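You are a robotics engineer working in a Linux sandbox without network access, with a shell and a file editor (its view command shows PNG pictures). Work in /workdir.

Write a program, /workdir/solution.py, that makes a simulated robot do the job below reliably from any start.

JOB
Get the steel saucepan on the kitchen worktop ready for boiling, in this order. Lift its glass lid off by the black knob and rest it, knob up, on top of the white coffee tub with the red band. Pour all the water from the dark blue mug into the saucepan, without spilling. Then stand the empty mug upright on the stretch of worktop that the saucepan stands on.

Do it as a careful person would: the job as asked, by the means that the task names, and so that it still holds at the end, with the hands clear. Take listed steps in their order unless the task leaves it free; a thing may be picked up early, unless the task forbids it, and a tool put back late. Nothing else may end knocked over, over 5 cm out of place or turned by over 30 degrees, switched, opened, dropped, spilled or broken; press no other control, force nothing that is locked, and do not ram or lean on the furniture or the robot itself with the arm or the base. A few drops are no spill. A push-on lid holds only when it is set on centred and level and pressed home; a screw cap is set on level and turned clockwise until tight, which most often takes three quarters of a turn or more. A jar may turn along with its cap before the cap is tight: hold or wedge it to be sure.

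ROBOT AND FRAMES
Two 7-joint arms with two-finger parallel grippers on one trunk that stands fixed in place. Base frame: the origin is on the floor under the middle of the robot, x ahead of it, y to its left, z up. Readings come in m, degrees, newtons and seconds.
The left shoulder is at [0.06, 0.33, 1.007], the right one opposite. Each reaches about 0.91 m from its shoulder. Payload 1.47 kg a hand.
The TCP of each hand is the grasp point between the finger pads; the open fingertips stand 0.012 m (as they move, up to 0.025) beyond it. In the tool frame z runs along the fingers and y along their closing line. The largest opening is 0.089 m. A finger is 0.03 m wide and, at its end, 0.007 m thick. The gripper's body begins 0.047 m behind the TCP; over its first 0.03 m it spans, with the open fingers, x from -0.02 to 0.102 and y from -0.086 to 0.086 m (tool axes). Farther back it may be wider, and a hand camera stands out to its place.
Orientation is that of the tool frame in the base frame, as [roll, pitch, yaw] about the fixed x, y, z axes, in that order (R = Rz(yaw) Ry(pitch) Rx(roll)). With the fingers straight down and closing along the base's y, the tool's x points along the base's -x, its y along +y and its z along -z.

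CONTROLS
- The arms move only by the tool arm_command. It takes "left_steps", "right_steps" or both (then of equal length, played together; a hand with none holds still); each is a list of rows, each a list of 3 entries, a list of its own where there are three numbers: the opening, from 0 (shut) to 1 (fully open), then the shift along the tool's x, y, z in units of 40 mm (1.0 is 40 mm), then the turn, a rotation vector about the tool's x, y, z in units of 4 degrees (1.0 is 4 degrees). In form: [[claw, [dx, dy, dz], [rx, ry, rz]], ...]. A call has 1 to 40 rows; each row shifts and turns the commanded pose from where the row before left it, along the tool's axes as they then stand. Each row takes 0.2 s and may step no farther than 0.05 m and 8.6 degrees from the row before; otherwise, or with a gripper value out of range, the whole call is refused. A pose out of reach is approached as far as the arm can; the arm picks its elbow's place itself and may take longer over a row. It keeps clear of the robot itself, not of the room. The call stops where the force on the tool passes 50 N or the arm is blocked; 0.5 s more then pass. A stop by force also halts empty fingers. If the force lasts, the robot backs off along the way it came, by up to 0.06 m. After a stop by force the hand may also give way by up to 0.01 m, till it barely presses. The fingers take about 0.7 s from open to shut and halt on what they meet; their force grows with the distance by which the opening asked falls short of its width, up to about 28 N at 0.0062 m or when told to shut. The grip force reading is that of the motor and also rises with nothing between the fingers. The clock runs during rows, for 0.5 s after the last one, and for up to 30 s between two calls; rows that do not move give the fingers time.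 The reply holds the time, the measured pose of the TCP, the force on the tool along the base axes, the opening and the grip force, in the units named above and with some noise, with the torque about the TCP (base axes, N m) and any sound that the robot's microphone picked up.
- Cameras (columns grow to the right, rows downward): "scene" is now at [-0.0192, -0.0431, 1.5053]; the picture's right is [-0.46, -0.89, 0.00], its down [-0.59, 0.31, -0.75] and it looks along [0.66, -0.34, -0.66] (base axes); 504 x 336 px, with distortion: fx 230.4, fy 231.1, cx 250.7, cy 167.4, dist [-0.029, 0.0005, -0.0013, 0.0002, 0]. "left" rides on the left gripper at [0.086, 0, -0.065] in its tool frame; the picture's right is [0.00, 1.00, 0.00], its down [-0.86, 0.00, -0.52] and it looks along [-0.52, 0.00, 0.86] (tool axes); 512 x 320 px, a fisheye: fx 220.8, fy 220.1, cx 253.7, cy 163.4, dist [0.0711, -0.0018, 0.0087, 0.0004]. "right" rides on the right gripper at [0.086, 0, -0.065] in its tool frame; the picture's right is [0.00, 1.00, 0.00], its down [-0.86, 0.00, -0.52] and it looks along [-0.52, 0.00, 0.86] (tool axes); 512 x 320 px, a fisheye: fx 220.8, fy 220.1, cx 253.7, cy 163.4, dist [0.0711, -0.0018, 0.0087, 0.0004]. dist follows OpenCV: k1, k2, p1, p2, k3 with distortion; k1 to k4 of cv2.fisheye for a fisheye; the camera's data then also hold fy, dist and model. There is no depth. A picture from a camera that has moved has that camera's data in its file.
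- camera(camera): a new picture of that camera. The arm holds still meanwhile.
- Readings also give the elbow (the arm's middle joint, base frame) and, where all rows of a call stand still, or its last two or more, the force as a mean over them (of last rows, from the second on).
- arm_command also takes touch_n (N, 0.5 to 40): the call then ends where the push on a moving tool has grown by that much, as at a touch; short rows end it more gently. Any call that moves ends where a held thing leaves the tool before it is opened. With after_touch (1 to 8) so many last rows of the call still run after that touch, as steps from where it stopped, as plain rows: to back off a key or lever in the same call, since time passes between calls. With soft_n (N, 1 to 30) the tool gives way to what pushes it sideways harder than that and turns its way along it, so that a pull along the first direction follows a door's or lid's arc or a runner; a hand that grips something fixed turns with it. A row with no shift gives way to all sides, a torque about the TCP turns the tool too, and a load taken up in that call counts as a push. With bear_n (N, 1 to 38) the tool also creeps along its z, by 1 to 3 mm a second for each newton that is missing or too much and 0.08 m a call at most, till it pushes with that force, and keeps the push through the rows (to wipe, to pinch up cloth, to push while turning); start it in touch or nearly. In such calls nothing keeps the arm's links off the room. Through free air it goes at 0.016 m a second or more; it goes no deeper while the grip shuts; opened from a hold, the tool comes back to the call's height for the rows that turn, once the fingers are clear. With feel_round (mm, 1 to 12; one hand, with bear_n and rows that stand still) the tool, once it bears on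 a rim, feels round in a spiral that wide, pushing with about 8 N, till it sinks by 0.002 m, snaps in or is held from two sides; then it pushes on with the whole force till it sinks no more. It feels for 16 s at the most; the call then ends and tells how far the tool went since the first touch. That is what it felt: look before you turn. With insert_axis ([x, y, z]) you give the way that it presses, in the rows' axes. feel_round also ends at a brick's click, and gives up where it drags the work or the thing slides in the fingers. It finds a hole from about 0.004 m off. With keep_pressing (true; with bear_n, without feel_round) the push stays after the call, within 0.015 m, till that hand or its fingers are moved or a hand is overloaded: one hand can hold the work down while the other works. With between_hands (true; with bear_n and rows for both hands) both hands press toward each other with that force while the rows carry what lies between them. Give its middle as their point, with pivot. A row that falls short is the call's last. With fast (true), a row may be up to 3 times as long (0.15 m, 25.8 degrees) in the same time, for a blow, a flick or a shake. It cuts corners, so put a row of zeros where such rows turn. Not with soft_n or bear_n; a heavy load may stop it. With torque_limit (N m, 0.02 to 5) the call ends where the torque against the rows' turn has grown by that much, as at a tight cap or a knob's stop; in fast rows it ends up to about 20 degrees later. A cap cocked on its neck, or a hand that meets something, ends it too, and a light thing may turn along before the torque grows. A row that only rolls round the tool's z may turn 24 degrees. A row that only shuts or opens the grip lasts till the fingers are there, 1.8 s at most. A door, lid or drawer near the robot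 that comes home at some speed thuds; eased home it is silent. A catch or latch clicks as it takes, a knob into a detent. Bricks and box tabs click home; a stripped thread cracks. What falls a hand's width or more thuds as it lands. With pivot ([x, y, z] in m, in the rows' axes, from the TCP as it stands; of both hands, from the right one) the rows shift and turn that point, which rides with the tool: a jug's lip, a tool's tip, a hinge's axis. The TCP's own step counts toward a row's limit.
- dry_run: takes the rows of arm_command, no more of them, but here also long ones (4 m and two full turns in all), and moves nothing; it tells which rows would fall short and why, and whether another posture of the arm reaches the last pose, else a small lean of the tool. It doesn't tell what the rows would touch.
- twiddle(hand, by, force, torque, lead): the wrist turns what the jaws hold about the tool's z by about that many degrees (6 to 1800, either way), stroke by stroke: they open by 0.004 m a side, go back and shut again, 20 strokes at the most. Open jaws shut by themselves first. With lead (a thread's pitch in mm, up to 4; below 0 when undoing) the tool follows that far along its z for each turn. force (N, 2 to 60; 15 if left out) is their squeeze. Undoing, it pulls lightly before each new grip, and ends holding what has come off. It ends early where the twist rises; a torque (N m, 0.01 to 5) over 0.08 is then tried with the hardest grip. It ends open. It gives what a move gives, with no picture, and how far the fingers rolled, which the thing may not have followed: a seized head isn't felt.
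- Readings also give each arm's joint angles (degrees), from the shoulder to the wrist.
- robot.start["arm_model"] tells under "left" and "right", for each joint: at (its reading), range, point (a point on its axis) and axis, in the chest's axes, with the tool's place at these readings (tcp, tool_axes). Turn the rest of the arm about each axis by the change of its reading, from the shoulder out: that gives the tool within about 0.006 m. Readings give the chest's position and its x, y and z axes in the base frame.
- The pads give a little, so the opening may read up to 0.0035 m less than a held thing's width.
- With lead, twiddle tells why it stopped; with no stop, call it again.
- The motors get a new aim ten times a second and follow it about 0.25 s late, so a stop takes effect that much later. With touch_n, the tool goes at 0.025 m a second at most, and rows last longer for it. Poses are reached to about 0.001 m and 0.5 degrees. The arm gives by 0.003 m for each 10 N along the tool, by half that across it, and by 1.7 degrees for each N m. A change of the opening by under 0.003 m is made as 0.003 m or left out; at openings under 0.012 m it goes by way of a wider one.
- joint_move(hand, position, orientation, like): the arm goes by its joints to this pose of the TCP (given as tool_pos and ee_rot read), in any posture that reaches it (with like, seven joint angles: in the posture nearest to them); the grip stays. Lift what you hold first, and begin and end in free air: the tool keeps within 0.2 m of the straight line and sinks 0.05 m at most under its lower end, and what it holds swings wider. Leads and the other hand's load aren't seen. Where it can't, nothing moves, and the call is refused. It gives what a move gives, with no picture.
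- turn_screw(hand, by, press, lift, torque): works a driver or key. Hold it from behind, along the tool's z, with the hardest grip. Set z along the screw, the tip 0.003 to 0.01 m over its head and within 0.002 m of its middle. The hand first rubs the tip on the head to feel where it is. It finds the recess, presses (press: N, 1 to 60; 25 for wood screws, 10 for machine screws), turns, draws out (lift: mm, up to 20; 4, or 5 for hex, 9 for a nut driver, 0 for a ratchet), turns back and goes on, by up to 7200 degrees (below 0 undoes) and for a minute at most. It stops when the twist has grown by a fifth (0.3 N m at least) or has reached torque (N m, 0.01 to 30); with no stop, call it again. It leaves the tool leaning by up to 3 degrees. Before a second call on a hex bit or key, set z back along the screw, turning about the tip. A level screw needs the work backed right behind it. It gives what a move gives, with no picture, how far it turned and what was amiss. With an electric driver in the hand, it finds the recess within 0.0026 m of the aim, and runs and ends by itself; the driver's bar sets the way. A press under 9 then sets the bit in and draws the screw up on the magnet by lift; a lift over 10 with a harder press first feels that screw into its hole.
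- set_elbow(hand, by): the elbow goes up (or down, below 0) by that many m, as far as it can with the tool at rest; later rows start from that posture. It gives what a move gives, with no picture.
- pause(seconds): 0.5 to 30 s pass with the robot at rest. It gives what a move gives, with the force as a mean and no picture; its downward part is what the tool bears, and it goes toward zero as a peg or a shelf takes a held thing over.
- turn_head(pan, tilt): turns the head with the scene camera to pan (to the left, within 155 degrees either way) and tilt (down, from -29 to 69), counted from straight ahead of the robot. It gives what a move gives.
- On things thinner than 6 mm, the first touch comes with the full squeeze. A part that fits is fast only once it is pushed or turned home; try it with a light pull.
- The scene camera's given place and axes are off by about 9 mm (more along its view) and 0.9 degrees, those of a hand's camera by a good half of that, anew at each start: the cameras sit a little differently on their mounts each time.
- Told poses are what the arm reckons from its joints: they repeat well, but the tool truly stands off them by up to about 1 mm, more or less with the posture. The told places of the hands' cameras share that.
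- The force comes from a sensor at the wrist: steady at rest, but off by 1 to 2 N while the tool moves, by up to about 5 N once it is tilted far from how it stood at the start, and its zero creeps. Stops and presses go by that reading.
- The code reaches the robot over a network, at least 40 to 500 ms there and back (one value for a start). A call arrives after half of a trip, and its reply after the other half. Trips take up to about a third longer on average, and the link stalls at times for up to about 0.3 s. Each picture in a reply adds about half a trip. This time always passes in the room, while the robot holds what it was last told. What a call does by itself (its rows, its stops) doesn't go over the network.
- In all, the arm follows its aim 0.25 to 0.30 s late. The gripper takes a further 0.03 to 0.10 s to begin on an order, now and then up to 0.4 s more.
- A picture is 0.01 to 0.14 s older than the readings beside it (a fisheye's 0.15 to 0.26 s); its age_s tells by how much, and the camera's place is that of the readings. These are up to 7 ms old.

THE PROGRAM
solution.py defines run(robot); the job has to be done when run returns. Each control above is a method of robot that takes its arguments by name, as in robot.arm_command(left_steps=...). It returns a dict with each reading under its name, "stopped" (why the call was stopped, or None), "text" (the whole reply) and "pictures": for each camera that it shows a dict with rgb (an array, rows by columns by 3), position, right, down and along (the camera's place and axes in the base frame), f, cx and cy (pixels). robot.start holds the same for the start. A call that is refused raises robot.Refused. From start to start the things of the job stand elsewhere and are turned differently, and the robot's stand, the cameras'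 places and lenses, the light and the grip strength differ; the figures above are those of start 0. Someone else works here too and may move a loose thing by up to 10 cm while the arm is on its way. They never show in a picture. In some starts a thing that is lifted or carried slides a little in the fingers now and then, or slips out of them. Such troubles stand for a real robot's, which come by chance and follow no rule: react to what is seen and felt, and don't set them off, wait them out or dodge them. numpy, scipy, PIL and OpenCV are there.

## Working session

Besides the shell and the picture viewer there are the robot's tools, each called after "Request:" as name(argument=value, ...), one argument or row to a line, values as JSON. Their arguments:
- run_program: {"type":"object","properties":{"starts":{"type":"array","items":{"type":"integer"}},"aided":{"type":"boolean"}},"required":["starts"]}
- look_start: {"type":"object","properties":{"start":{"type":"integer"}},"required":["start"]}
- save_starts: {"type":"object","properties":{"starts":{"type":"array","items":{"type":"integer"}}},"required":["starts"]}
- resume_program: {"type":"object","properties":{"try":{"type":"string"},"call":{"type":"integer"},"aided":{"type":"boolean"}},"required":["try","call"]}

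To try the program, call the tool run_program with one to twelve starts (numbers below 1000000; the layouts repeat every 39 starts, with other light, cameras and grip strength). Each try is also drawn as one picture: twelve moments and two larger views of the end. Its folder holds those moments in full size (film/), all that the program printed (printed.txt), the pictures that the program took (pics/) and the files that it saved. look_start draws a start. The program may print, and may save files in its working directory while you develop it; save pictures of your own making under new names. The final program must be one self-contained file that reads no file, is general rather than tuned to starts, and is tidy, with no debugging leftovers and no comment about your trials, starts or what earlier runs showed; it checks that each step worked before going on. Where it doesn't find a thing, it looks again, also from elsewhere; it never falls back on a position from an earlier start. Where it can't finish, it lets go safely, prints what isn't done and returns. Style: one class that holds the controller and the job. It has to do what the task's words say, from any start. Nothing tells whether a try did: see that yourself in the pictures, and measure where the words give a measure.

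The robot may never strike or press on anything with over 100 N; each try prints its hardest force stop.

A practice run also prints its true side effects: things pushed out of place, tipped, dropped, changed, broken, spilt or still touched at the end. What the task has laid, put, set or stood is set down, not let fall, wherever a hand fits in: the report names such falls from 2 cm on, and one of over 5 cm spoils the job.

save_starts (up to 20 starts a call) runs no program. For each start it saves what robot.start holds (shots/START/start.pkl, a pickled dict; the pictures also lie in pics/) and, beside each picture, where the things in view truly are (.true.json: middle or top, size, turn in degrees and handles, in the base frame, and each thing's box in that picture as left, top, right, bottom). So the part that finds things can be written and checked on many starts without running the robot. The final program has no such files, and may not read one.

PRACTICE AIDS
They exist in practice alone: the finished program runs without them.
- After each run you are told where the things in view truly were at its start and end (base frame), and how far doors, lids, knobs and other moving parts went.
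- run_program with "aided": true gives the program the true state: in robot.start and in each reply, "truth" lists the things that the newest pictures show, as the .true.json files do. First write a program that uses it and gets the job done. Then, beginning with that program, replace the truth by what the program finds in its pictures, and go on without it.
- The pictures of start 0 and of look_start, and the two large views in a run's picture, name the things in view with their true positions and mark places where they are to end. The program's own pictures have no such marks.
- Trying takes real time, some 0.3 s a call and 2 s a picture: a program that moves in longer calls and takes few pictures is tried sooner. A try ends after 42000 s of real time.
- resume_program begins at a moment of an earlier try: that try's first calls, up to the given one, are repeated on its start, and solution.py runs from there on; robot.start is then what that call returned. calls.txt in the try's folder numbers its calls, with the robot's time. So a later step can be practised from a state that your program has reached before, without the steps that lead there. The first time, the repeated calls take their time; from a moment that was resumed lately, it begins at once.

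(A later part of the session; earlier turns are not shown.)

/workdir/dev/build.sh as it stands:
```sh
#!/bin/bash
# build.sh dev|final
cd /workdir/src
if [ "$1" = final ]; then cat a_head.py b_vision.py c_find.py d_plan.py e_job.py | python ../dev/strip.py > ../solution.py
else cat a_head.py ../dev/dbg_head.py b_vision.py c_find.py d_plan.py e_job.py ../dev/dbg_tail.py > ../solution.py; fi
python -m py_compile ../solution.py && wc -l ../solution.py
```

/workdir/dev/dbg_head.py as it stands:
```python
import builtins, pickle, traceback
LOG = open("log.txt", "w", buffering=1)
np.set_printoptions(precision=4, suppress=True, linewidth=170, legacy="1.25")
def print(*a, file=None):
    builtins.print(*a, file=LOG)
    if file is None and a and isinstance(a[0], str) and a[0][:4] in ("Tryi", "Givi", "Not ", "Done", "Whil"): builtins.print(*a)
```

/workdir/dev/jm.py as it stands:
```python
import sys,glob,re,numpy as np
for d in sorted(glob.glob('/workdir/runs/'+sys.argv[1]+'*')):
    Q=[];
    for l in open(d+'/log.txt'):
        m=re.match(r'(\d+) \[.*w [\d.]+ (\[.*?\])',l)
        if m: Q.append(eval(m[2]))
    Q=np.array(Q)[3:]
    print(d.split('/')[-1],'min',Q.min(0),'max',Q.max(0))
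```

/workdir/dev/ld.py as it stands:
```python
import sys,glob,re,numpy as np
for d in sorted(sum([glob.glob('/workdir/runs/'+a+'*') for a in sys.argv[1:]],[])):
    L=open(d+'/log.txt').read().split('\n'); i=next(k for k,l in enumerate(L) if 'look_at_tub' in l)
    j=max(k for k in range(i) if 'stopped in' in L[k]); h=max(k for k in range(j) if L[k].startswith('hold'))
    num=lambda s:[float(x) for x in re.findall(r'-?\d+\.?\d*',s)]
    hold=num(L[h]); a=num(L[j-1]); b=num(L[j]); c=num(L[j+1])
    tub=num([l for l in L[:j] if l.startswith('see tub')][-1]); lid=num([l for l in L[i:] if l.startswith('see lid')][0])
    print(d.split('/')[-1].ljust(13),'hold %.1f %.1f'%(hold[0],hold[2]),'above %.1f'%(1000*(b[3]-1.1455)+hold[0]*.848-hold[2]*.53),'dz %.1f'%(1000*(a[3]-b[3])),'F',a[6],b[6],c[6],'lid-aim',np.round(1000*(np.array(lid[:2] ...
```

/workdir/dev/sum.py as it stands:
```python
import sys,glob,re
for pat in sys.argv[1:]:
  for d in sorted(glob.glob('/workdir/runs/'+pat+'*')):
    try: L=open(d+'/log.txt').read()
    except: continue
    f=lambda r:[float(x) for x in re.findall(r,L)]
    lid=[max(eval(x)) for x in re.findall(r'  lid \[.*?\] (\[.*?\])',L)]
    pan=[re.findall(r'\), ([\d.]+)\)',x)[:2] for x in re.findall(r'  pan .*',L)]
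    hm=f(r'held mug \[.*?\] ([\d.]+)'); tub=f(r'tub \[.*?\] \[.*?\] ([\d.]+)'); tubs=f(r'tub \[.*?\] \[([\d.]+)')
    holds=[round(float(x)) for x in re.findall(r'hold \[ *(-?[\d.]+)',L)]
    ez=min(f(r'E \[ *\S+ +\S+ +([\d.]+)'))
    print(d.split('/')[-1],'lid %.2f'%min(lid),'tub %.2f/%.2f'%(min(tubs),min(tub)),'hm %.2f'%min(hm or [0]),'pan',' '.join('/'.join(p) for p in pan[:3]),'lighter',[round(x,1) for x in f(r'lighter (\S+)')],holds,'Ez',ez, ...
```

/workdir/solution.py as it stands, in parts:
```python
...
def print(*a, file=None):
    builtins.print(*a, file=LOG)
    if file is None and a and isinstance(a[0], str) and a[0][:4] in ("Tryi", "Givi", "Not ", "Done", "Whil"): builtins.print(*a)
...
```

Request:
run_program(
  starts=[6,13,15,21,33,206],
)

```text
start 6: the program ran to its end; ended at 231 s after 114 calls; force stops 0; side effects: none; picture: runs/039_start6/film.png
truly, at the start (base frame, m): saucepan lid middle [0.544, -0.347, 1.008], turned -135.0 degrees; coffee tub middle [0.788, -0.272, 1.004], turned -135.0 degrees; mug middle [0.638, -0.193, 0.959], turned 63.0 degrees; saucepan middle [0.494, -0.397, 0.951], turned -135.0 degrees; left kitchen worktop top [0.75, -0.407, 0.91], turned -135.0 degrees; striped dish towel middle [0.629, -0.432, 1.379], its own corners [[0.62, -0.416, 1.164], [0.622, -0.473, 1.18], [0.559, -0.415, 1.581], [0.679, -0.41, 1.492]], 14% lying open
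truly, at the end (base frame, m): saucepan lid middle [0.785, -0.273, 1.126], turned -135.0 degrees; coffee tub middle [0.788, -0.273, 1.004], turned -135.0 degrees; mug middle [0.636, -0.206, 0.959], turned -101.0 degrees; saucepan middle [0.495, -0.396, 0.951], turned -135.0 degrees; left kitchen worktop top [0.75, -0.407, 0.91], turned -135.0 degrees; lid middle [0.788, -0.273, 1.096], turned -135.0 degrees; plastic cup middle [0.813, -0.049, 0.965], turned -135.0 degrees; striped dish towel middle [0.629, -0.432, 1.379], its own corners [[0.62, -0.416, 1.164], [0.622, -0.473, 1.18], [0.559, -0.415, 1.581], [0.679, -0.41, 1.492]], 14% lying open
Done.

start 13: the program ran to its end; ended at 183 s after 97 calls; force stops 0; side effects: none; picture: runs/039_start13/film.png
truly, at the start (base frame, m): saucepan lid middle [0.509, -0.311, 1.008], turned -135.0 degrees; coffee tub middle [0.772, -0.219, 1.004], turned 130.0 degrees; mug middle [0.631, -0.125, 0.959], turned -152.0 degrees; saucepan middle [0.459, -0.361, 0.951], turned -135.0 degrees; left kitchen worktop top [0.715, -0.371, 0.91], turned -135.0 degrees; striped dish towel middle [0.593, -0.397, 1.379], its own corners [[0.585, -0.381, 1.164], [0.586, -0.437, 1.18], [0.524, -0.379, 1.581], [0.644, -0.375, 1.492]], 14% lying open
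truly, at the end (base frame, m): saucepan lid middle [0.774, -0.219, 1.126], turned -135.0 degrees; coffee tub middle [0.772, -0.219, 1.004], turned 130.0 degrees; mug middle [0.59, -0.173, 0.959], turned -117.0 degrees; saucepan middle [0.459, -0.361, 0.951], turned -135.0 degrees; left kitchen worktop top [0.715, -0.371, 0.91], turned -135.0 degrees; lid middle [0.772, -0.219, 1.096], turned 130.0 degrees; striped dish towel middle [0.593, -0.397, 1.379], its own corners [[0.585, -0.381, 1.164], [0.586, -0.437, 1.18], [0.524, -0.379, 1.581], [0.644, -0.375, 1.492]], 14% lying open; plastic cup middle [0.778, -0.014, 0.965], turned -135.0 degrees
Done.

start 15: the program ran to its end; ended at 224 s after 98 calls; force stops 0; side effects: none; picture: runs/039_start15/film.png
truly, at the start (base frame, m): saucepan lid middle [0.509, -0.382, 1.008], turned -135.0 degrees; coffee tub middle [0.753, -0.307, 1.004], turned -135.0 degrees; mug middle [0.628, -0.21, 0.959], turned 31.0 degrees; saucepan middle [0.459, -0.432, 0.951], turned -135.0 degrees; left kitchen worktop top [0.715, -0.442, 0.91], turned -135.0 degrees; striped dish towel middle [0.593, -0.467, 1.379], its own corners [[0.585, -0.451, 1.164], [0.586, -0.508, 1.18], [0.524, -0.45, 1.581], [0.644, -0.446, 1.492]], 14% lying open
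truly, at the end (base frame, m): saucepan lid middle [0.755, -0.305, 1.126], turned -135.0 degrees; coffee tub middle [0.753, -0.308, 1.004], turned -135.0 degrees; mug middle [0.587, -0.246, 0.959], turned -115.0 degrees; saucepan middle [0.459, -0.431, 0.951], turned -135.0 degrees; left kitchen worktop top [0.715, -0.442, 0.91], turned -135.0 degrees; lid middle [0.753, -0.308, 1.096], turned -135.0 degrees; plastic cup middle [0.778, -0.085, 0.965], turned -135.0 degrees; striped dish towel middle [0.593, -0.467, 1.379], its own corners [[0.585, -0.451, 1.164], [0.586, -0.508, 1.18], [0.524, -0.45, 1.581], [0.644, -0.446, 1.492]], 14% lying open
Done.

start 21: the program ran to its end; ended at 257 s after 113 calls; force stops 0; side effects: none; picture: runs/039_start21/film.png
truly, at the start (base frame, m): saucepan lid middle [0.509, -0.311, 1.008], turned -135.0 degrees; coffee tub middle [0.721, -0.281, 1.004], turned -45.0 degrees; mug middle [0.667, -0.111, 0.959], turned 61.0 degrees; saucepan middle [0.459, -0.361, 0.951], turned -135.0 degrees; left kitchen worktop top [0.715, -0.372, 0.91], turned -135.0 degrees; striped dish towel middle [0.593, -0.397, 1.379], its own corners [[0.585, -0.381, 1.164], [0.586, -0.437, 1.18], [0.524, -0.379, 1.581], [0.643, -0.375, 1.492]], 14% lying open
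truly, at the end (base frame, m): saucepan lid middle [0.719, -0.279, 1.126], turned -134.0 degrees; coffee tub middle [0.721, -0.282, 1.004], turned -47.0 degrees; mug middle [0.608, -0.18, 0.959], turned -120.0 degrees; saucepan middle [0.459, -0.361, 0.951], turned -135.0 degrees; left kitchen worktop top [0.715, -0.372, 0.91], turned -135.0 degrees; lid middle [0.721, -0.282, 1.096], turned -47.0 degrees; striped dish towel middle [0.593, -0.397, 1.379], its own corners [[0.585, -0.381, 1.164], [0.586, -0.437, 1.18], [0.524, -0.379, 1.581], [0.643, -0.375, 1.492]], 14% lying open; plastic cup middle [0.778, -0.014, 0.965], turned -135.0 degrees
Done.

start 33: the program ran to its end; ended at 246 s after 116 calls; force stops 0; side effects: none; picture: runs/039_start33/film.png
truly, at the start (base frame, m): saucepan lid middle [0.509, -0.311, 1.008], turned -135.0 degrees; coffee tub middle [0.753, -0.237, 1.004], turned -135.0 degrees; mug middle [0.634, -0.142, 0.959], turned 52.0 degrees; saucepan middle [0.459, -0.361, 0.951], turned -135.0 degrees; left kitchen worktop top [0.715, -0.372, 0.91], turned -135.0 degrees; striped dish towel middle [0.593, -0.397, 1.379], its own corners [[0.585, -0.381, 1.164], [0.586, -0.437, 1.18], [0.524, -0.379, 1.581], [0.643, -0.375, 1.492]], 14% lying open
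truly, at the end (base frame, m): saucepan lid middle [0.757, -0.236, 1.126], turned -135.0 degrees; coffee tub middle [0.753, -0.237, 1.004], turned -135.0 degrees; mug middle [0.597, -0.173, 0.959], turned -112.0 degrees; saucepan middle [0.459, -0.361, 0.951], turned -135.0 degrees; left kitchen worktop top [0.715, -0.372, 0.91], turned -135.0 degrees; lid middle [0.753, -0.237, 1.096], turned -135.0 degrees; striped dish towel middle [0.593, -0.397, 1.379], its own corners [[0.585, -0.381, 1.164], [0.586, -0.437, 1.18], [0.524, -0.379, 1.581], [0.643, -0.375, 1.492]], 14% lying open; plastic cup middle [0.778, -0.014, 0.965], turned -135.0 degrees
Done.

start 206: the program ran to its end; ended at 188 s after 95 calls; force stops 0; side effects: none; picture: runs/039_start206/film.png
truly, at the start (base frame, m): saucepan lid middle [0.58, -0.311, 1.008], turned -135.0 degrees; coffee tub middle [0.844, -0.225, 1.004], turned 42.0 degrees; mug middle [0.681, -0.157, 0.959], turned 137.0 degrees; saucepan middle [0.53, -0.361, 0.951], turned -135.0 degrees; left kitchen worktop top [0.785, -0.371, 0.91], turned -135.0 degrees
truly, at the end (base frame, m): saucepan lid middle [0.847, -0.223, 1.126], turned -135.0 degrees; coffee tub middle [0.844, -0.225, 1.004], turned 41.0 degrees; mug middle [0.666, -0.177, 0.959], turned -117.0 degrees; saucepan middle [0.53, -0.361, 0.951], turned -135.0 degrees; left kitchen worktop top [0.785, -0.371, 0.91], turned -135.0 degrees; striped dish towel middle [0.664, -0.397, 1.379], its own corners [[0.655, -0.381, 1.164], [0.657, -0.437, 1.18], [0.595, -0.379, 1.581], [0.714, -0.375, 1.492]], 14% lying open; lid middle [0.844, -0.225, 1.096], turned 41.0 degrees; plastic cup middle [0.849, -0.014, 0.965], turned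 -135.0 degrees
Done.
```

```bash
cd /workdir && python dev/sum.py 039; python dev/jm.py 039; for d in runs/039_*; do echo -n "${d#runs/}: "; grep settled $d/log.txt | cut -d' ' -f2- | tr '\n' '|'; echo; done; python dev/ld.py 039; grep -E "^[0-9]+ \[|LOOK|side|hold|settled|lighter" runs/039_start21/log.txt | cut -c1-130 | tail -42
```

```text
039_start13 lid 0.73 tub 0.53/0.59 hm 0.88 pan 0.57/0.24 0.55/0.26 0.45/0.24 lighter [1.6] [-1, -2, 44, 44, 44, 44, 44] Ez 1.15 ['-30.0 -86.0'] ['-15.0, 20.0']
039_start15 lid 0.78 tub 0.59/0.62 hm 0.90 pan 0.58/0.23 0.55/0.24 0.63/0.23 lighter [1.5] [-2, -1, 44, 44, 44, 44, 44] Ez 1.15 ['-20.0 -88.0'] ['60.0, -80.0']
039_start206 lid 0.71 tub 0.56/0.61 hm 0.83 pan 0.56/0.26 0.53/0.27 0.61/0.25 lighter [1.2] [-1, -2, 43, 43, 43, 44, 44] Ez 1.15 ['-35.0 -87.0'] ['-60.0, 40.0']
039_start21 lid 0.69 tub 0.49/0.59 hm 0.88 pan 0.55/0.28 0.56/0.3 0.57/0.31 lighter [1.7] [-2, -3, 43, 44, 44, 44, 44] Ez 1.15 ['-20.0 -88.0'] ['25.0, -50.0', '30.0, -65.0']
039_start33 lid 0.75 tub 0.53/0.61 hm 0.80 pan 0.54/0.27 0.53/0.28 0.55/0.28 lighter [1.6] [-2, -2, 44, 41, 40, 40, 40] Ez 1.15 ['-25.0 -87.0'] ['10.0, -25.0', '55.0, -75.0']
039_start6 lid 0.74 tub 0.54/0.58 hm 0.80 pan 0.53/0.3 0.57/0.3 0.54/0.3 lighter [1.7] [-2, -2, 45, 44, 44, 44, 44] Ez 1.15 ['-25.0 -85.0'] ['20.0, -40.0', '45.0, -70.0']
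039_start13 min [ -84  -70  -23   83 -166   -7  -15] max [ 37  28 127 168   2  92 145]
039_start15 min [ -32  -70  -21   74 -167  -11  -90] max [ 29  27  59 170  49  97 151]
039_start206 min [ -88  -70  -21   64 -168  -12  -15] max [ 29  42 131 157   0  92 155]
039_start21 min [ -40  -70  -38   62 -163   -7  -35] max [ 71  40  59 168  27  85 144]
039_start33 min [ -43  -70  -21   67 -165   -7  -76] max [ 31  33  59 167  49 105 144]
039_start6 min [ -36  -70  -23   74 -170  -13  -71] max [ 55  29  59 164  50  90 153]
039_start13: 0 2.2 0.5|1 4.2 0.8|1 3.4 -1.3|
039_start15: 3 1.4 -0.7|0 4.4 3.4|0 2.7 -0.0|
039_start206: 0 2.2 0.6|1 4.7 1.0|0 3.1 0.2|
039_start21: 0 1.6 -0.3|0 4.7 3.1|0 4.2 3.1|1 2.8 0.5|
039_start33: 1 1.9 -1.6|1 4.5 0.6|0 5.1 3.7|1 3.0 1.6|
039_start6: 0 1.6 -1.0|0 4.0 2.7|0 4.1 3.0|1 3.1 -1.3|
155 [0.4784, -0.3027, 1.1807] F [0.2, -0.1, 0.1] w 0.0888 [-2, -35, 8, 126, -8, 55, 24] E [-0.06 -0.32  1.28] 
LOOK 14 look_down_on t=155
159 [0.6253, -0.1164, 1.1789] F [0.1, 0.0, 0.2] w 0.0888 [0, 6, 32, 87, -31, 64, 53] E [ 0.14 -0.3   1.29] 
LOOK 15 look_down_on t=159
side -20.0 -88.0
163 [0.584, -0.0983, 0.964] F [0.4, 0.0, 0.3] w 0.0888 [11, 18, 34, 129, -113, 79, 143] E [ 0.18 -0.27  1.27] 
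LOOK 16 take t=163
165 [0.597, -0.1027, 0.9652] F [0.3, -0.3, 0.6] w 0.0888 [10, 19, 34, 127, -115, 78, 142] E [ 0.19 -0.28  1.27] 
169 [0.6577, -0.1245, 0.9646] F [0.3, 0.1, 0.2] w 0.0888 [5, 24, 32, 120, -122, 75, 140] E [ 0.22 -0.29  1.25] 
LOOK 17 check_between_fingers t=169
174 [0.6578, -0.1251, 0.9939] F [0.4, -0.2, -4.5] w 0.0805 [4, 20, 32, 120, -120, 72, 138] E [ 0.2  -0.29  1.26] 
LOOK 18 measure_hold t=174
hold [43.3781 -0.6949 -1.9061] 1.3018860950247324
178 [0.6169, -0.1641, 0.9947] F [0.7, -0.1, -4.4] w 0.0805 [5, 16, 33, 125, -108, 78, 138] E [ 0.18 -0.29  1.28] 
LOOK 19 measure_hold t=178
hold [43.6775 -0.6867 -1.535 ] 0.491679465394116
190 [0.4465, -0.4086, 1.0934] F [0.3, -0.1, -4.3] w 0.0805 [2, -52, -18, 161, -163, 15, 128] E [-0.14 -0.36  1.22] 
LOOK 20 measure_hold t=190
hold [43.7542 -0.6053 -1.8467] 20.84881746772804
194 [0.4962, -0.3795, 1.0676] F [0.1, -0.1, -4.1] w 0.0805 [9, -38, -15, 158, -160, 29, 132] E [-0.08 -0.37  1.27] 
202 [0.5018, -0.3489, 1.0905] F [0.8, 0.0, -2.6] w 0.0805 [-19, -39, 22, 158, -154, 32, 58] E [-0.08 -0.26  1.26] 
LOOK 21 measure_hold t=202
hold [43.6287 -0.9273 -1.3941] 114.77979777452717
211 [0.4977, -0.3688, 1.0646] F [0.7, 0.0, -2.8] w 0.0805 [16, -39, -21, 159, -158, 30, 144] E [-0.08 -0.39  1.26] 
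220 [0.6167, -0.1643, 0.9951] F [0.3, -0.1, -2.5] w 0.0805 [27, 13, 9, 125, -105, 72, 139] E [ 0.16 -0.27  1.28] 
LOOK 22 measure_hold t=220
hold [43.8397 -0.5701 -1.5241] 0.4242452462646597
lighter 1.7000000000000002 4.2
224 [0.6165, -0.1637, 0.9762] F [0.6, -0.2, -2.6] w 0.0805 [28, 15, 9, 124, -105, 73, 141] E [ 0.17 -0.26  1.27] 
227 [0.6163, -0.164, 0.9652] F [-0.1, -0.3, -3.0] w 0.0805 [28, 17, 9, 124, -106, 74, 143] E [ 0.18 -0.26  1.27] stopped in row 5 
230 [0.6166, -0.1639, 0.9651] F [-0.1, 0.0, -1.0] w 0.0805 [28, 17, 9, 124, -106, 74, 143] E [ 0.18 -0.26  1.27] 
settled 1 2.8 0.5
237 [0.5477, -0.1243, 0.9646] F [0.7, -0.1, 0.4] w 0.0888 [34, 15, 14, 130, -98, 83, 144] E [ 0.16 -0.25  1.28] 
240 [0.5098, -0.0588, 1.2393] F [0.6, 0.3, 0.3] w 0.0888 [33, -2, 7, 83, -23, 79, 51] E [ 0.09 -0.3   1.3 ] 
242 [0.5094, -0.0597, 1.2404] F [0.2, 0.0, 0.0] w 0.0888 [12, -3, 26, 84, -21, 78, 50] E [ 0.09 -0.3   1.3 ] 
245 [0.4764, -0.3024, 1.1806] F [0.3, 0.2, -0.1] w 0.0888 [6, -34, 3, 126, -14, 57, 28] E [-0.06 -0.34  1.28] 
LOOK 23 look_down_on t=245
249 [0.585, -0.1557, 1.1799] F [0.5, 0.1, 0.0] w 0.0888 [6, -5, 19, 100, -23, 59, 47] E [ 0.08 -0.31  1.3 ] 
LOOK 24 look_down_on t=249
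253 [0.5482, -0.2378, 1.1907] F [0.5, 0.1, 0.5] w 0.0888 [-6, -30, 18, 134, -51, 23, 68] E [-0.04 -0.3   1.28] 
LOOK 25 look_at_tub t=253
256 [0.5099, -0.0601, 1.2408] F [0.5, 0.1, 0.1] w 0.0888 [11, -2, 28, 83, -21, 79, 50] E [ 0.09 -0.3   1.3 ] Traceback (most recent call last):
  File "/workdir/dev/ld.py", line 8, in <module>
    print(d.split('/')[-1].ljust(13),'hold %.1f %.1f'%(hold[0],hold[2]),'above %.1f'%(1000*(b[3]-1.1455)+hold[0]*.848-hold[2]*.53),'dz %.1f'%(1000*(a[3]-b[3])),'F',a[6],b[6],c[6],'lid-aim',np.round(1000*(np.array(lid[:2])-tub[:2]),1),L[j][L[j].index('stopped'):][:18])
                                                                                                                                                                              ~^^^
IndexError: list index out of range
```

```bash
cd /workdir && cat dev/strip.py && dev/build.sh final && awk 'length>120{print FILENAME": "FNR": "length}' solution.py; grep -n -i -E "debug|LOG|start [0-9]|trial|truth|open\(|pickle" solution.py; python -m pyflakes solution.py 2>&1 | head; python - <<'EOF'
import ast,re,collections
s=open('/workdir/solution.py').read(); t=ast.parse(s)
names=[n.name for n in ast.walk(t) if isinstance(n,(ast.FunctionDef,ast.ClassDef))]
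for n in t.body:
    if isinstance(n,ast.Assign):
        names+=[x.id for tg in n.targets for x in ast.walk(tg) if isinstance(x,ast.Name)]
    if isinstance(n,(ast.Import,ast.ImportFrom)): names+=[(a.asname or a.name) for a in n.names]
print([n for n in names if len(re.findall(r'\b'+n+r'\b',s))<2])
attrs=set(re.findall(r'self\.(\w+)',s)); print([a for a in attrs if len(re.findall(r'\b'+a+r'\b',s))<2])
print(sorted(set(re.findall(r'"(grey|light|white|red|blue|colour)"',s))))
EOF
sed -n 1,40p solution.py; sed -n '/# ---- the mug/,$p' solution.py
```

```text
import re, sys
s = sys.stdin.read()
s = re.sub(r'(?m)^ *if DEBUG:.*\n', '', s)
s = re.sub(r'(?m)^DEBUG = True\n', '', s)
s = re.sub(r'(?ms)^    def log\(self, reply\):.*?file=LOG\)\n\n', '', s)
s = re.sub(r'\n*(\n# -{20,} )', r'\n\n\1', s)
s = re.sub(r'\n{4,}', '\n\n\n', s)
sys.stdout.write(s.rstrip() + '\n')
1208 ../solution.py
194:    red, green, blue = np.log(rgb).transpose(2, 0, 1)
195:    view.update(grey=rgb.mean(axis=2), light=np.log(rgb.mean(axis=2)), white=rgb.min(axis=2),
197:                colour=np.log(rgb.max(axis=2) / rgb.min(axis=2)))
248:    image = np.log(cv2.GaussianBlur(image, (0, 0), 0.6) + 60)
python3.13: No module named pyflakes
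['__init__']
[]
['blue', 'colour', 'grey', 'light', 'red', 'white']
"""Gets the saucepan ready for boiling: lid onto the tub, water into the pan, mug back down.

The right arm does the work and looks through its own camera. All things are round, so each is
found by matching circles of its size to the pictures, and is looked at again before it is touched.
Lengths are in m and angles in degrees. A pose is a pair of a position and a rotation matrix.
"""
import contextlib
import itertools

import cv2
import numpy as np
from scipy.ndimage import map_coordinates, maximum_filter, minimum_filter, uniform_filter1d
from scipy.optimize import least_squares
from scipy.spatial import KDTree
from scipy.spatial.transform import Rotation

# Sizes of the things.
WORKTOP_Z = 0.91
PAN_RIM_Z, PAN_R, PAN_INNER_R = WORKTOP_Z + 0.083, 0.0755, 0.068
PAN_EDGES = [(0.005, 0.076), (0.007, 0.070), (0.079, 0.064)]  # depth under its top, and radius
TUB_TOP_Z, TUB_R, TUB_FOOT_R = WORKTOP_Z + 0.191, 0.078, 0.066
BAND_LOW_Z, BAND_HIGH_Z, BAND_R = WORKTOP_Z + 0.133, WORKTOP_Z + 0.178, 0.073
KNOB_R, LID_R, LID_GLASS_R = 0.0175, 0.0765, 0.0673
KNOB_OVER_RING, KNOB_OVER_FOOT = 0.0335, 0.0445
MUG_HEIGHT, MUG_R, MUG_INNER_R, MUG_FOOT_R, MUG_HANDLE_REACH = 0.098, 0.040, 0.0371, 0.035, 0.077
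MUG_RIM_Z = WORKTOP_Z + MUG_HEIGHT
MUG_SLIDE = 0.066  # as far as the mug can slide down through the fingers and still be held

# Each thing as upright cones round its point (the middle of its top or knob): z from, z to, radius from, radius to.
SHAPES = {"pan": [(WORKTOP_Z - PAN_RIM_Z, 0, PAN_R - 0.004, PAN_R)],
          "tub": [(WORKTOP_Z - TUB_TOP_Z, 0, TUB_FOOT_R, TUB_R - 0.002), (-0.01, 0, TUB_R, TUB_R)],
          "lid": [(-KNOB_OVER_FOOT, -0.02, LID_R, LID_R), (-0.02, 0.006, KNOB_R, KNOB_R)],
          "mug": [(-MUG_HEIGHT, 0, MUG_FOOT_R, MUG_R)]}

# The right arm: its shoulder, the way from the TCP back and aside to the wrist, and the arm's stretched length.
SHOULDER = np.array([0.06, -0.33, 1.007])
WRIST_BACK, WRIST_ASIDE, ARM_LENGTH = 0.247, 0.076, 0.649
FULL_OPENING = 0.0888
UP = np.array([0.0, 0.0, 1.0])
AZIMUTHS = np.arange(-180, 180, 2.0)
    # ---- the mug

    def look_down_on(self, name, azimuth):
        place = at_height(self.scene[name], 1.18) - 0.035 * heading(azimuth)
        poses = [(place, aim(azimuth, pitch)) for pitch in (55, 45, 35, 25)]
        self.travel(next((pose for pose in poses if in_reach(pose)), poses[-1]))
        return self.look()

    def study_mug(self):
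        """Finds the mug, its handle, the worktop's edge and the clutter round it from straight above."""
        for azimuth in (-15, -15, 10, -40):
            view = self.look_down_on("mug", azimuth)
            if self.renew("mug", view) > 0.03:
                continue
            mug = self.scene["mug"]
            self.handle = find_handle(view, mug)
            edge = self.scene.get("edge") or find_front_edge(view, mug, [self.scene["pan"], self.scene["tub"]])
            if self.handle is not None and edge is not None:
                self.scene["edge"] = edge
                self.sightings.append((view, mug))
                clutter = find_clutter(self.sightings, mug)
                self.scene["clutter"] = KDTree(clutter[depth_inside(self.scene, clutter) > 0])
                return
        raise RuntimeError("the mug's handle or the worktop's edge is not to be seen")

    def turn_mug(self):
        """Takes the mug from above and turns it, just off the worktop, so that a finger can pass through its handle."""
        mug = self.scene["mug"]
        plan = plan_turn(self.scene, mug, self.handle, 45) or plan_turn(self.scene, mug, self.handle, 55)
        if plan is None:
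            raise RuntimeError("there is no room to take the mug")
        spot, (first, last) = plan
        self.take("mug", lambda: top_grasp(self.scene["mug"], first), TOP_STANDOFF, 1.0, (0.068, 0.084), 0.008)
        lifted = shifted(self.pose(), 0.008 * UP)
        place, axes = shifted(lifted, (spot - mug) * [1, 1, 0])
        self.move(lifted, (place, axes), gently=True)
        self.move((place, spin(UP, last - first) @ axes))
        self.put_down(shifted(self.pose(), -0.008 * UP), 1.0, TOP_STANDOFF)

    def mug_step(self):
        """Turns the mug if it has to, else pours from it and stands it down; tells when all that is done."""
        self.go_home()
        self.renew("pan", self.look_down_on("pan", -15))
        self.study_mug()
        mug = self.scene["mug"]
        if self.done["water"] and depth_inside(self.scene, mug) > MUG_FOOT_R:
            self.done["mug"] = level_distance(mug, self.scene["pan"]) < 0.26
        if self.done["mug"]:
            return True
        merits = side_merits(self.scene, mug, self.handle, side_rooms(self.scene, mug), 9)
        if not np.isfinite(merits.max()):
            self.turn_mug()
            return False
        azimuth = SIDE_AZIMUTHS[np.argmax(merits)]
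        self.take("mug", lambda: side_grasp(self.scene["mug"], azimuth), SIDE_STANDOFF, 1.0, (0.068, 0.084), 0.008)
        self.move(shifted(self.pose(), HOVER * UP), gently=True)
        self.measure_hold()
        self.hover_by_pan()
        if not self.done["water"]:
            poses = self.plan_pour()
            self.full_weight = max(self.full_weight, self.weigh())
            self.pour(self.aim_pour(poses))
            self.hover_by_pan(OVER_PAN_Z)
            lighter = self.full_weight - self.weigh()
            if lighter < 0.15:
                raise RuntimeError("the mug has not grown lighter")
            self.done["water"] = True
        goal = self.holding_at(*self.rest)
        self.move(shifted(goal, 0.012 * UP), gently=True)
        self.put_down(goal, 1.0, SIDE_STANDOFF)
        return False

    def hover_by_pan(self, lowest=0.0):
        """Brings the mug over a free place by the pan, just clear of the worktop."""
        stand = plan_stand(self.scene, self.rest[0])
        if stand is None:
            raise RuntimeError("there is no free place for the mug")
        spot, axes = stand[0], aim(stand[1], SIDE_PITCH)
        self.travel(self.holding_at(spot + HOVER * UP, axes), lowest)
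        self.rest = spot, axes
        self.measure_hold()

    def plan_pour(self):
        """Pouring poses that the arm can follow and that keep clear of the other things."""
        rim, axis = self.hold
        if rim @ axis < 0.03 or rim[2] - (rim @ axis) * axis[2] > 0.015:
            raise RuntimeError("the mug has slid too far in the fingers to pour from it")
        pan, body = self.scene["pan"], self.body()
        for offset in (-12, 0, -25, 12):
            poses = pouring_poses(pan, azimuth_of(pan - SHOULDER) + offset, self.hold, body)
            swept = np.vstack([placed(body, pose) for pose in poses[::9] + [peeking_pose(pan, poses)]])
            if (clearance(self.scene, swept, ["mug", "pan"]) > 0.01
                    and not self.robot.dry_run(right_steps=self.rows(poses[::9])).get("right hand would fall short")):
                return poses
        raise RuntimeError("there is no room to pour")

    def aim_pour(self, poses):
        """Tips the mug a little, looks past it at whether the pan is still there, and renews the pouring poses."""
        for _ in range(3):
            self.travel(peeking_pose(self.scene["pan"], poses), OVER_PAN_Z)
            view = self.measure_hold()
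            place, axes = self.pose()
            view["light"] = behind_mug(view, "light", place + axes @ self.hold[0], axes @ self.hold[1])
            moved = self.see("pan", view)
            poses = self.plan_pour()
            if moved < 0.015:
                return poses
        raise RuntimeError("the pan does not stay in its place")

    def pour(self, poses):
        """Empties the held mug into the pan in one even turn, brisk enough that no water runs down its side."""
        self.move(poses[PEEK_TILT])
        try:
            self.follow(poses[PEEK_TILT + 3::3])
            self.robot.pause(seconds=2)
            self.measure_hold()
            if angle_between(self.pose()[1] @ self.hold[1], UP) < 100:
                raise RuntimeError("the mug has not tipped far enough")
        finally:
            if not self.slipped():
                reached = np.argmax([np.trace(self.pose()[1].T @ axes) for _, axes in poses])
                self.follow([shifted(pose, 0.005 * UP) for pose in poses[reached::-5]])

    # ---- the whole

    def run(self):
        try:
            self.survey()
            for step in (self.lid_step, self.mug_step, self.lid_step):
                self.insist(step)
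            self.travel(HOME)
        except (RuntimeError, self.robot.Refused) as trouble:
            print("Giving up:", trouble)
        undone = [UNDONE[name] for name, done in self.done.items() if not done]
        print("Not done: " + "; ".join(undone) if undone else "Done.")


def run(robot):
    SaucepanJob(robot).run()
```

```bash
cd /workdir && cp solution.py dev/final_v2.py && rm -rf dev/src_v2 && cp -r src dev/src_v2 && md5sum solution.py
```

```text
5332d96773dfdd1b2582bf6e75b6f71a  solution.py
```

Request:
run_program(
  starts=[212,213,214,215,216,217,218,219,220,221,222,223],
)

```text
start 212: the program ran to its end; ended at 250 s after 115 calls; force stops 0; side effects: none; picture: runs/040_start212/film.png
truly, at the start (base frame, m): saucepan lid middle [0.651, -0.311, 1.008], turned -135.0 degrees; coffee tub middle [0.895, -0.237, 1.004], turned -135.0 degrees; mug middle [0.802, -0.097, 0.959], turned 22.0 degrees; saucepan middle [0.601, -0.361, 0.951], turned -135.0 degrees; left kitchen worktop top [0.856, -0.371, 0.91], turned -135.0 degrees
truly, at the end (base frame, m): saucepan lid middle [0.896, -0.235, 1.126], turned -135.0 degrees; coffee tub middle [0.894, -0.237, 1.004], turned -136.0 degrees; mug middle [0.733, -0.177, 0.959], turned -128.0 degrees; saucepan middle [0.601, -0.361, 0.951], turned -135.0 degrees; left kitchen worktop top [0.856, -0.371, 0.91], turned -135.0 degrees; striped dish towel middle [0.735, -0.396, 1.379], its own corners [[0.726, -0.381, 1.164], [0.728, -0.437, 1.18], [0.665, -0.379, 1.581], [0.785, -0.375, 1.492]], 14% lying open; lid middle [0.894, -0.237, 1.096], turned -136.0 degrees
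Done.

start 213: the program ran to its end; ended at 230 s after 98 calls; force stops 0; side effects: none; picture: runs/040_start213/film.png
truly, at the start (base frame, m): saucepan lid middle [0.509, -0.311, 1.008], turned -135.0 degrees; coffee tub middle [0.753, -0.237, 1.004], turned -135.0 degrees; mug middle [0.625, -0.111, 0.959], turned -174.0 degrees; saucepan middle [0.459, -0.361, 0.951], turned -135.0 degrees; left kitchen worktop top [0.715, -0.372, 0.91], turned -135.0 degrees; striped dish towel middle [0.593, -0.397, 1.379], its own corners [[0.585, -0.381, 1.164], [0.586, -0.437, 1.18], [0.524, -0.379, 1.581], [0.643, -0.375, 1.492]], 14% lying open
truly, at the end (base frame, m): saucepan lid middle [0.748, -0.236, 1.126], turned -135.0 degrees; coffee tub middle [0.753, -0.237, 1.004], turned -135.0 degrees; mug middle [0.596, -0.177, 0.959], turned -120.0 degrees; saucepan middle [0.459, -0.361, 0.951], turned -135.0 degrees; left kitchen worktop top [0.715, -0.372, 0.91], turned -135.0 degrees; lid middle [0.753, -0.237, 1.096], turned -135.0 degrees; striped dish towel middle [0.593, -0.397, 1.379], its own corners [[0.585, -0.381, 1.164], [0.586, -0.437, 1.18], [0.524, -0.379, 1.581], [0.643, -0.375, 1.492]], 14% lying open; plastic cup middle [0.778, -0.014, 0.965], turned -135.0 degrees
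Done.

start 214: the program ran to its end; ended at 186 s after 92 calls; force stops 0; side effects: none; picture: runs/040_start214/film.png
truly, at the start (base frame, m): saucepan lid middle [0.509, -0.311, 1.008], turned -135.0 degrees; coffee tub middle [0.753, -0.237, 1.004], turned -135.0 degrees; mug middle [0.645, -0.122, 0.959], turned -26.0 degrees; saucepan middle [0.459, -0.361, 0.951], turned -135.0 degrees; left kitchen worktop top [0.715, -0.371, 0.91], turned -135.0 degrees; striped dish towel middle [0.593, -0.397, 1.379], its own corners [[0.585, -0.381, 1.164], [0.586, -0.437, 1.18], [0.524, -0.379, 1.581], [0.644, -0.375, 1.492]], 14% lying open; lid middle [0.753, -0.237, 1.096], turned -135.0 degrees; plastic cup middle [0.778, -0.014, 0.965], turned -135.0 degrees
truly, at the end (base frame, m): saucepan lid middle [0.754, -0.237, 1.126], turned -135.0 degrees; coffee tub middle [0.753, -0.236, 1.004], turned -135.0 degrees; mug middle [0.615, -0.173, 0.959], turned -106.0 degrees; saucepan middle [0.459, -0.361, 0.951], turned -135.0 degrees; left kitchen worktop top [0.715, -0.371, 0.91], turned -135.0 degrees; lid middle [0.753, -0.236, 1.096], turned -135.0 degrees; striped dish towel middle [0.593, -0.397, 1.379], its own corners [[0.585, -0.381, 1.164], [0.586, -0.437, 1.18], [0.524, -0.379, 1.581], [0.644, -0.375, 1.492]], 14% lying open; plastic cup middle [0.778, -0.014, 0.965], turned -135.0 degrees
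Done.

start 215: the program ran to its end; ended at 193 s after 95 calls; force stops 0; side effects: none; picture: runs/040_start215/film.png
truly, at the start (base frame, m): saucepan lid middle [0.545, -0.276, 1.008], turned -135.0 degrees; coffee tub middle [0.824, -0.158, 1.004], turned -132.0 degrees; mug middle [0.681, -0.074, 0.959], turned -4.0 degrees; saucepan middle [0.495, -0.326, 0.951], turned -135.0 degrees; left kitchen worktop top [0.75, -0.336, 0.91], turned -135.0 degrees; striped dish towel middle [0.629, -0.361, 1.379], its own corners [[0.62, -0.345, 1.164], [0.622, -0.402, 1.18], [0.559, -0.344, 1.581], [0.679, -0.34, 1.492]], 14% lying open
truly, at the end (base frame, m): saucepan lid middle [0.822, -0.157, 1.126], turned -135.0 degrees; coffee tub middle [0.824, -0.157, 1.004], turned -132.0 degrees; mug middle [0.625, -0.138, 0.959], turned -119.0 degrees; saucepan middle [0.494, -0.326, 0.951], turned -135.0 degrees; left kitchen worktop top [0.75, -0.336, 0.91], turned -135.0 degrees; striped dish towel middle [0.629, -0.361, 1.379], its own corners [[0.62, -0.345, 1.164], [0.622, -0.402, 1.18], [0.559, -0.344, 1.581], [0.679, -0.34, 1.492]], 14% lying open; lid middle [0.824, -0.157, 1.096], turned -132.0 degrees; plastic cup middle [0.813, 0.021, 0.965], turned -135.0 degrees
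Done.

start 216: the program ran to its end; ended at 295 s after 132 calls; force stops 0; side effects: none; picture: runs/040_start216/film.png
truly, at the start (base frame, m): saucepan lid middle [0.509, -0.311, 1.008], turned -135.0 degrees; coffee tub middle [0.721, -0.281, 1.004], turned -45.0 degrees; mug middle [0.667, -0.111, 0.959], turned 61.0 degrees; saucepan middle [0.459, -0.361, 0.951], turned -135.0 degrees; left kitchen worktop top [0.715, -0.372, 0.91], turned -135.0 degrees; striped dish towel middle [0.593, -0.397, 1.379], its own corners [[0.585, -0.381, 1.164], [0.586, -0.437, 1.18], [0.524, -0.379, 1.581], [0.643, -0.375, 1.492]], 14% lying open
truly, at the end (base frame, m): saucepan lid middle [0.723, -0.28, 1.126], turned -134.0 degrees; coffee tub middle [0.721, -0.281, 1.004], turned -45.0 degrees; mug middle [0.614, -0.175, 0.959], turned -98.0 degrees; saucepan middle [0.459, -0.361, 0.951], turned -135.0 degrees; left kitchen worktop top [0.715, -0.372, 0.91], turned -135.0 degrees; lid middle [0.721, -0.281, 1.096], turned -45.0 degrees; striped dish towel middle [0.593, -0.397, 1.379], its own corners [[0.585, -0.381, 1.164], [0.586, -0.437, 1.18], [0.524, -0.379, 1.581], [0.643, -0.375, 1.492]], 14% lying open; plastic cup middle [0.778, -0.014, 0.965], turned -135.0 degrees
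Trying again: the lid slipped out of the fingers
Done.

start 217: the program ran to its end; ended at 198 s after 96 calls; force stops 0; side effects: none; picture: runs/040_start217/film.png
truly, at the start (base frame, m): saucepan lid middle [0.509, -0.311, 1.008], turned -135.0 degrees; coffee tub middle [0.735, -0.26, 1.004], turned 40.0 degrees; mug middle [0.614, -0.129, 0.959], turned -24.0 degrees; saucepan middle [0.459, -0.361, 0.951], turned -135.0 degrees; left kitchen worktop top [0.715, -0.372, 0.91], turned -135.0 degrees; striped dish towel middle [0.593, -0.397, 1.379], its own corners [[0.585, -0.381, 1.164], [0.586, -0.437, 1.18], [0.524, -0.379, 1.581], [0.643, -0.375, 1.492]], 14% lying open
truly, at the end (base frame, m): saucepan lid middle [0.734, -0.26, 1.126], turned -135.0 degrees; coffee tub middle [0.735, -0.259, 1.004], turned 40.0 degrees; mug middle [0.601, -0.168, 0.959], turned -108.0 degrees; saucepan middle [0.459, -0.361, 0.951], turned -135.0 degrees; left kitchen worktop top [0.715, -0.372, 0.91], turned -135.0 degrees; lid middle [0.735, -0.259, 1.096], turned 40.0 degrees; striped dish towel middle [0.593, -0.397, 1.379], its own corners [[0.585, -0.381, 1.164], [0.586, -0.437, 1.18], [0.524, -0.379, 1.581], [0.643, -0.375, 1.492]], 14% lying open; plastic cup middle [0.778, -0.014, 0.965], turned -135.0 degrees
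Done.

start 218: the program ran to its end; ended at 240 s after 115 calls; force stops 0; side effects: none; picture: runs/040_start218/film.png
truly, at the start (base frame, m): saucepan lid middle [0.544, -0.347, 1.008], turned -135.0 degrees; coffee tub middle [0.788, -0.272, 1.004], turned -135.0 degrees; mug middle [0.681, -0.175, 0.959], turned 60.0 degrees; saucepan middle [0.494, -0.397, 0.951], turned -135.0 degrees; left kitchen worktop top [0.75, -0.407, 0.91], turned -135.0 degrees; striped dish towel middle [0.629, -0.432, 1.379], its own corners [[0.62, -0.416, 1.164], [0.622, -0.473, 1.18], [0.559, -0.415, 1.581], [0.679, -0.41, 1.492]], 14% lying open
truly, at the end (base frame, m): saucepan lid middle [0.788, -0.271, 1.126], turned -135.0 degrees; coffee tub middle [0.788, -0.272, 1.004], turned -135.0 degrees; mug middle [0.622, -0.205, 0.959], turned -123.0 degrees; saucepan middle [0.494, -0.397, 0.951], turned -135.0 degrees; left kitchen worktop top [0.75, -0.407, 0.91], turned -135.0 degrees; lid middle [0.788, -0.272, 1.096], turned -135.0 degrees; plastic cup middle [0.813, -0.049, 0.965], turned -135.0 degrees; striped dish towel middle [0.629, -0.432, 1.379], its own corners [[0.62, -0.416, 1.164], [0.622, -0.473, 1.18], [0.559, -0.415, 1.581], [0.679, -0.41, 1.492]], 14% lying open
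Done.

start 219: the program ran to its end; ended at 341 s after 192 calls; force stops 0; side effects: none; picture: runs/040_start219/film.png
truly, at the start (base frame, m): saucepan lid middle [0.509, -0.382, 1.008], turned -135.0 degrees; coffee tub middle [0.742, -0.315, 1.004], turned 122.0 degrees; mug middle [0.563, -0.229, 0.959], turned -53.0 degrees; saucepan middle [0.459, -0.432, 0.951], turned -135.0 degrees; left kitchen worktop top [0.715, -0.442, 0.91], turned -135.0 degrees; striped dish towel middle [0.593, -0.467, 1.379], its own corners [[0.585, -0.452, 1.164], [0.586, -0.508, 1.18], [0.524, -0.45, 1.581], [0.643, -0.446, 1.492]], 14% lying open
truly, at the end (base frame, m): saucepan lid middle [0.743, -0.314, 1.126], turned -135.0 degrees; coffee tub middle [0.742, -0.316, 1.004], turned 122.0 degrees; mug middle [0.547, -0.232, 0.959], turned -108.0 degrees; saucepan middle [0.459, -0.432, 0.951], turned -135.0 degrees; left kitchen worktop top [0.715, -0.442, 0.91], turned -135.0 degrees; plastic cup middle [0.778, -0.085, 0.965], turned -135.0 degrees; lid middle [0.742, -0.316, 1.096], turned 122.0 degrees
Trying again: the arm fell short of a pose
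Trying again: the arm fell short of a pose
Trying again: the arm fell short of a pose
Trying again: the arm fell short of a pose
Trying again: the arm fell short of a pose
Trying again: the arm fell short of a pose
Trying again: the arm fell short of a pose
Trying again: the arm fell short of a pose
Trying again: the arm fell short of a pose
Trying again: the arm fell short of a pose
Trying again: the arm fell short of a pose
Giving up: too many attempts
Not done: the water is not poured; the mug is not stood down

start 220: the program ran to its end; ended at 184 s after 94 calls; force stops 0; side effects: none; picture: runs/040_start220/film.png
truly, at the start (base frame, m): saucepan lid middle [0.545, -0.346, 1.008], turned -135.0 degrees; coffee tub middle [0.803, -0.258, 1.004], turned -52.0 degrees; mug middle [0.683, -0.116, 0.959], turned -13.0 degrees; saucepan middle [0.495, -0.396, 0.951], turned -135.0 degrees; left kitchen worktop top [0.75, -0.407, 0.91], turned -135.0 degrees; striped dish towel middle [0.629, -0.432, 1.379], its own corners [[0.62, -0.416, 1.164], [0.622, -0.473, 1.18], [0.559, -0.415, 1.581], [0.679, -0.41, 1.492]], 14% lying open
truly, at the end (base frame, m): saucepan lid middle [0.804, -0.258, 1.126], turned -135.0 degrees; coffee tub middle [0.802, -0.258, 1.004], turned -52.0 degrees; mug middle [0.626, -0.207, 0.959], turned -118.0 degrees; saucepan middle [0.495, -0.396, 0.951], turned -135.0 degrees; left kitchen worktop top [0.75, -0.407, 0.91], turned -135.0 degrees; lid middle [0.802, -0.258, 1.096], turned -52.0 degrees; striped dish towel middle [0.629, -0.432, 1.379], its own corners [[0.62, -0.416, 1.164], [0.622, -0.473, 1.18], [0.559, -0.415, 1.581], [0.679, -0.41, 1.492]], 14% lying open; plastic cup middle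 [0.813, -0.049, 0.965], turned -135.0 degrees
Done.

start 221: the program ran to its end; ended at 159 s after 78 calls; force stops 0; side effects: none; picture: runs/040_start221/film.png
truly, at the start (base frame, m): saucepan lid middle [0.509, -0.382, 1.008], turned -135.0 degrees; coffee tub middle [0.753, -0.307, 1.004], turned -135.0 degrees; mug middle [0.583, -0.216, 0.959], turned -95.0 degrees; saucepan middle [0.459, -0.432, 0.951], turned -135.0 degrees; left kitchen worktop top [0.715, -0.442, 0.91], turned -135.0 degrees; striped dish towel middle [0.593, -0.467, 1.379], its own corners [[0.585, -0.451, 1.164], [0.586, -0.508, 1.18], [0.524, -0.45, 1.581], [0.644, -0.446, 1.492]], 14% lying open
truly, at the end (base frame, m): saucepan lid middle [0.752, -0.307, 1.126], turned -135.0 degrees; coffee tub middle [0.753, -0.309, 1.004], turned -137.0 degrees; mug middle [0.589, -0.244, 0.959], turned -109.0 degrees; saucepan middle [0.459, -0.432, 0.951], turned -135.0 degrees; left kitchen worktop top [0.715, -0.442, 0.91], turned -135.0 degrees; lid middle [0.753, -0.309, 1.096], turned -137.0 degrees; plastic cup middle [0.778, -0.085, 0.965], turned -135.0 degrees; striped dish towel middle [0.593, -0.467, 1.379], its own corners [[0.585, -0.451, 1.164], [0.586, -0.508, 1.18], [0.524, -0.45, 1.581], [0.644, -0.446, 1.492]], 14% lying open
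Done.

start 222: the program ran to its end; ended at 148 s after 77 calls; force stops 0; side effects: none; picture: runs/040_start222/film.png
truly, at the start (base frame, m): saucepan lid middle [0.509, -0.311, 1.008], turned -135.0 degrees; coffee tub middle [0.753, -0.237, 1.004], turned -135.0 degrees; mug middle [0.661, -0.067, 0.959], turned -121.0 degrees; saucepan middle [0.459, -0.361, 0.951], turned -135.0 degrees; left kitchen worktop top [0.715, -0.371, 0.91], turned -135.0 degrees; striped dish towel middle [0.593, -0.397, 1.379], its own corners [[0.585, -0.381, 1.164], [0.586, -0.437, 1.18], [0.524, -0.379, 1.581], [0.644, -0.375, 1.492]], 14% lying open
truly, at the end (base frame, m): saucepan lid middle [0.757, -0.236, 1.126], turned -135.0 degrees; coffee tub middle [0.753, -0.237, 1.004], turned -136.0 degrees; mug middle [0.588, -0.174, 0.959], turned -139.0 degrees; saucepan middle [0.459, -0.361, 0.951], turned -135.0 degrees; left kitchen worktop top [0.715, -0.371, 0.91], turned -135.0 degrees; lid middle [0.753, -0.237, 1.096], turned -136.0 degrees; striped dish towel middle [0.593, -0.397, 1.379], its own corners [[0.585, -0.381, 1.164], [0.586, -0.437, 1.18], [0.524, -0.379, 1.581], [0.644, -0.375, 1.492]], 14% lying open; plastic cup middle [0.778, -0.014, 0.965], turned -135.0 degrees
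Done.

start 223: the program ran to its end; ended at 231 s after 97 calls; force stops 0; side effects: none; picture: runs/040_start223/film.png
truly, at the start (base frame, m): saucepan lid middle [0.509, -0.311, 1.008], turned -135.0 degrees; coffee tub middle [0.728, -0.223, 1.004], turned -111.0 degrees; mug middle [0.616, -0.092, 0.959], turned -158.0 degrees; saucepan middle [0.459, -0.361, 0.951], turned -135.0 degrees; left kitchen worktop top [0.715, -0.372, 0.91], turned -135.0 degrees; striped dish towel middle [0.593, -0.397, 1.379], its own corners [[0.585, -0.381, 1.164], [0.586, -0.437, 1.18], [0.524, -0.379, 1.581], [0.643, -0.375, 1.492]], 14% lying open; lid middle [0.728, -0.223, 1.096], turned -111.0 degrees; plastic cup middle [0.778, -0.014, 0.965], turned -135.0 degrees
truly, at the end (base frame, m): saucepan lid middle [0.727, -0.222, 1.126], turned -132.0 degrees; coffee tub middle [0.727, -0.223, 1.004], turned -111.0 degrees; mug middle [0.586, -0.172, 0.959], turned -118.0 degrees; saucepan middle [0.459, -0.361, 0.951], turned -135.0 degrees; left kitchen worktop top [0.715, -0.372, 0.91], turned -135.0 degrees; lid middle [0.727, -0.223, 1.096], turned -111.0 degrees; striped dish towel middle [0.593, -0.397, 1.379], its own corners [[0.585, -0.381, 1.164], [0.586, -0.437, 1.18], [0.524, -0.379, 1.581], [0.643, -0.375, 1.492]], 14% lying open; plastic cup middle [0.778, -0.014, 0.965], turned -135.0 degrees
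Done.
```

```bash
cd /workdir && ls runs/040_start219 && sed -n 45,85p runs/040_start219/calls.txt | tr '\n' ';' && dev/build.sh dev
```

```text
calls.txt
film
film.png
pics
printed.txt
solution.py
45 80.7 s arm_command;46 80.9 s camera;47 83.6 s arm_command;48 86.2 s arm_command;49 91.5 s arm_command;50 92.8 s pause;51 94.3 s arm_command;52 95.6 s pause;53 96.9 s arm_command;54 98.2 s pause;55 99.7 s arm_command;56 102.8 s arm_command;57 106.0 s arm_command;58 109.2 s arm_command;59 109.4 s camera;60 112.8 s arm_command;61 113.0 s camera;62 116.4 s arm_command;63 116.5 s camera;64 118.0 s arm_command;65 119.4 s arm_command;66 120.7 s arm_command;67 122.2 s arm_command;68 123.6 s arm_command;69 126.9 s arm_command;70 128.7 s joint_move;71 132.0 s arm_command;72 132.2 s camera;73 135.7 s arm_command;74 135.9 s camera;75 139.3 s arm_command;76 139.4 s camera;77 141.0 s arm_command;78 142.1 s arm_command;79 143.4 s arm_command;80 144.9 s arm_command;81 146.2 s arm_command;82 149.6 s arm_command;83 152.9 s arm_command;84 153.1 s camera;85 156.5 s arm_command;1246 ../solution.py
```

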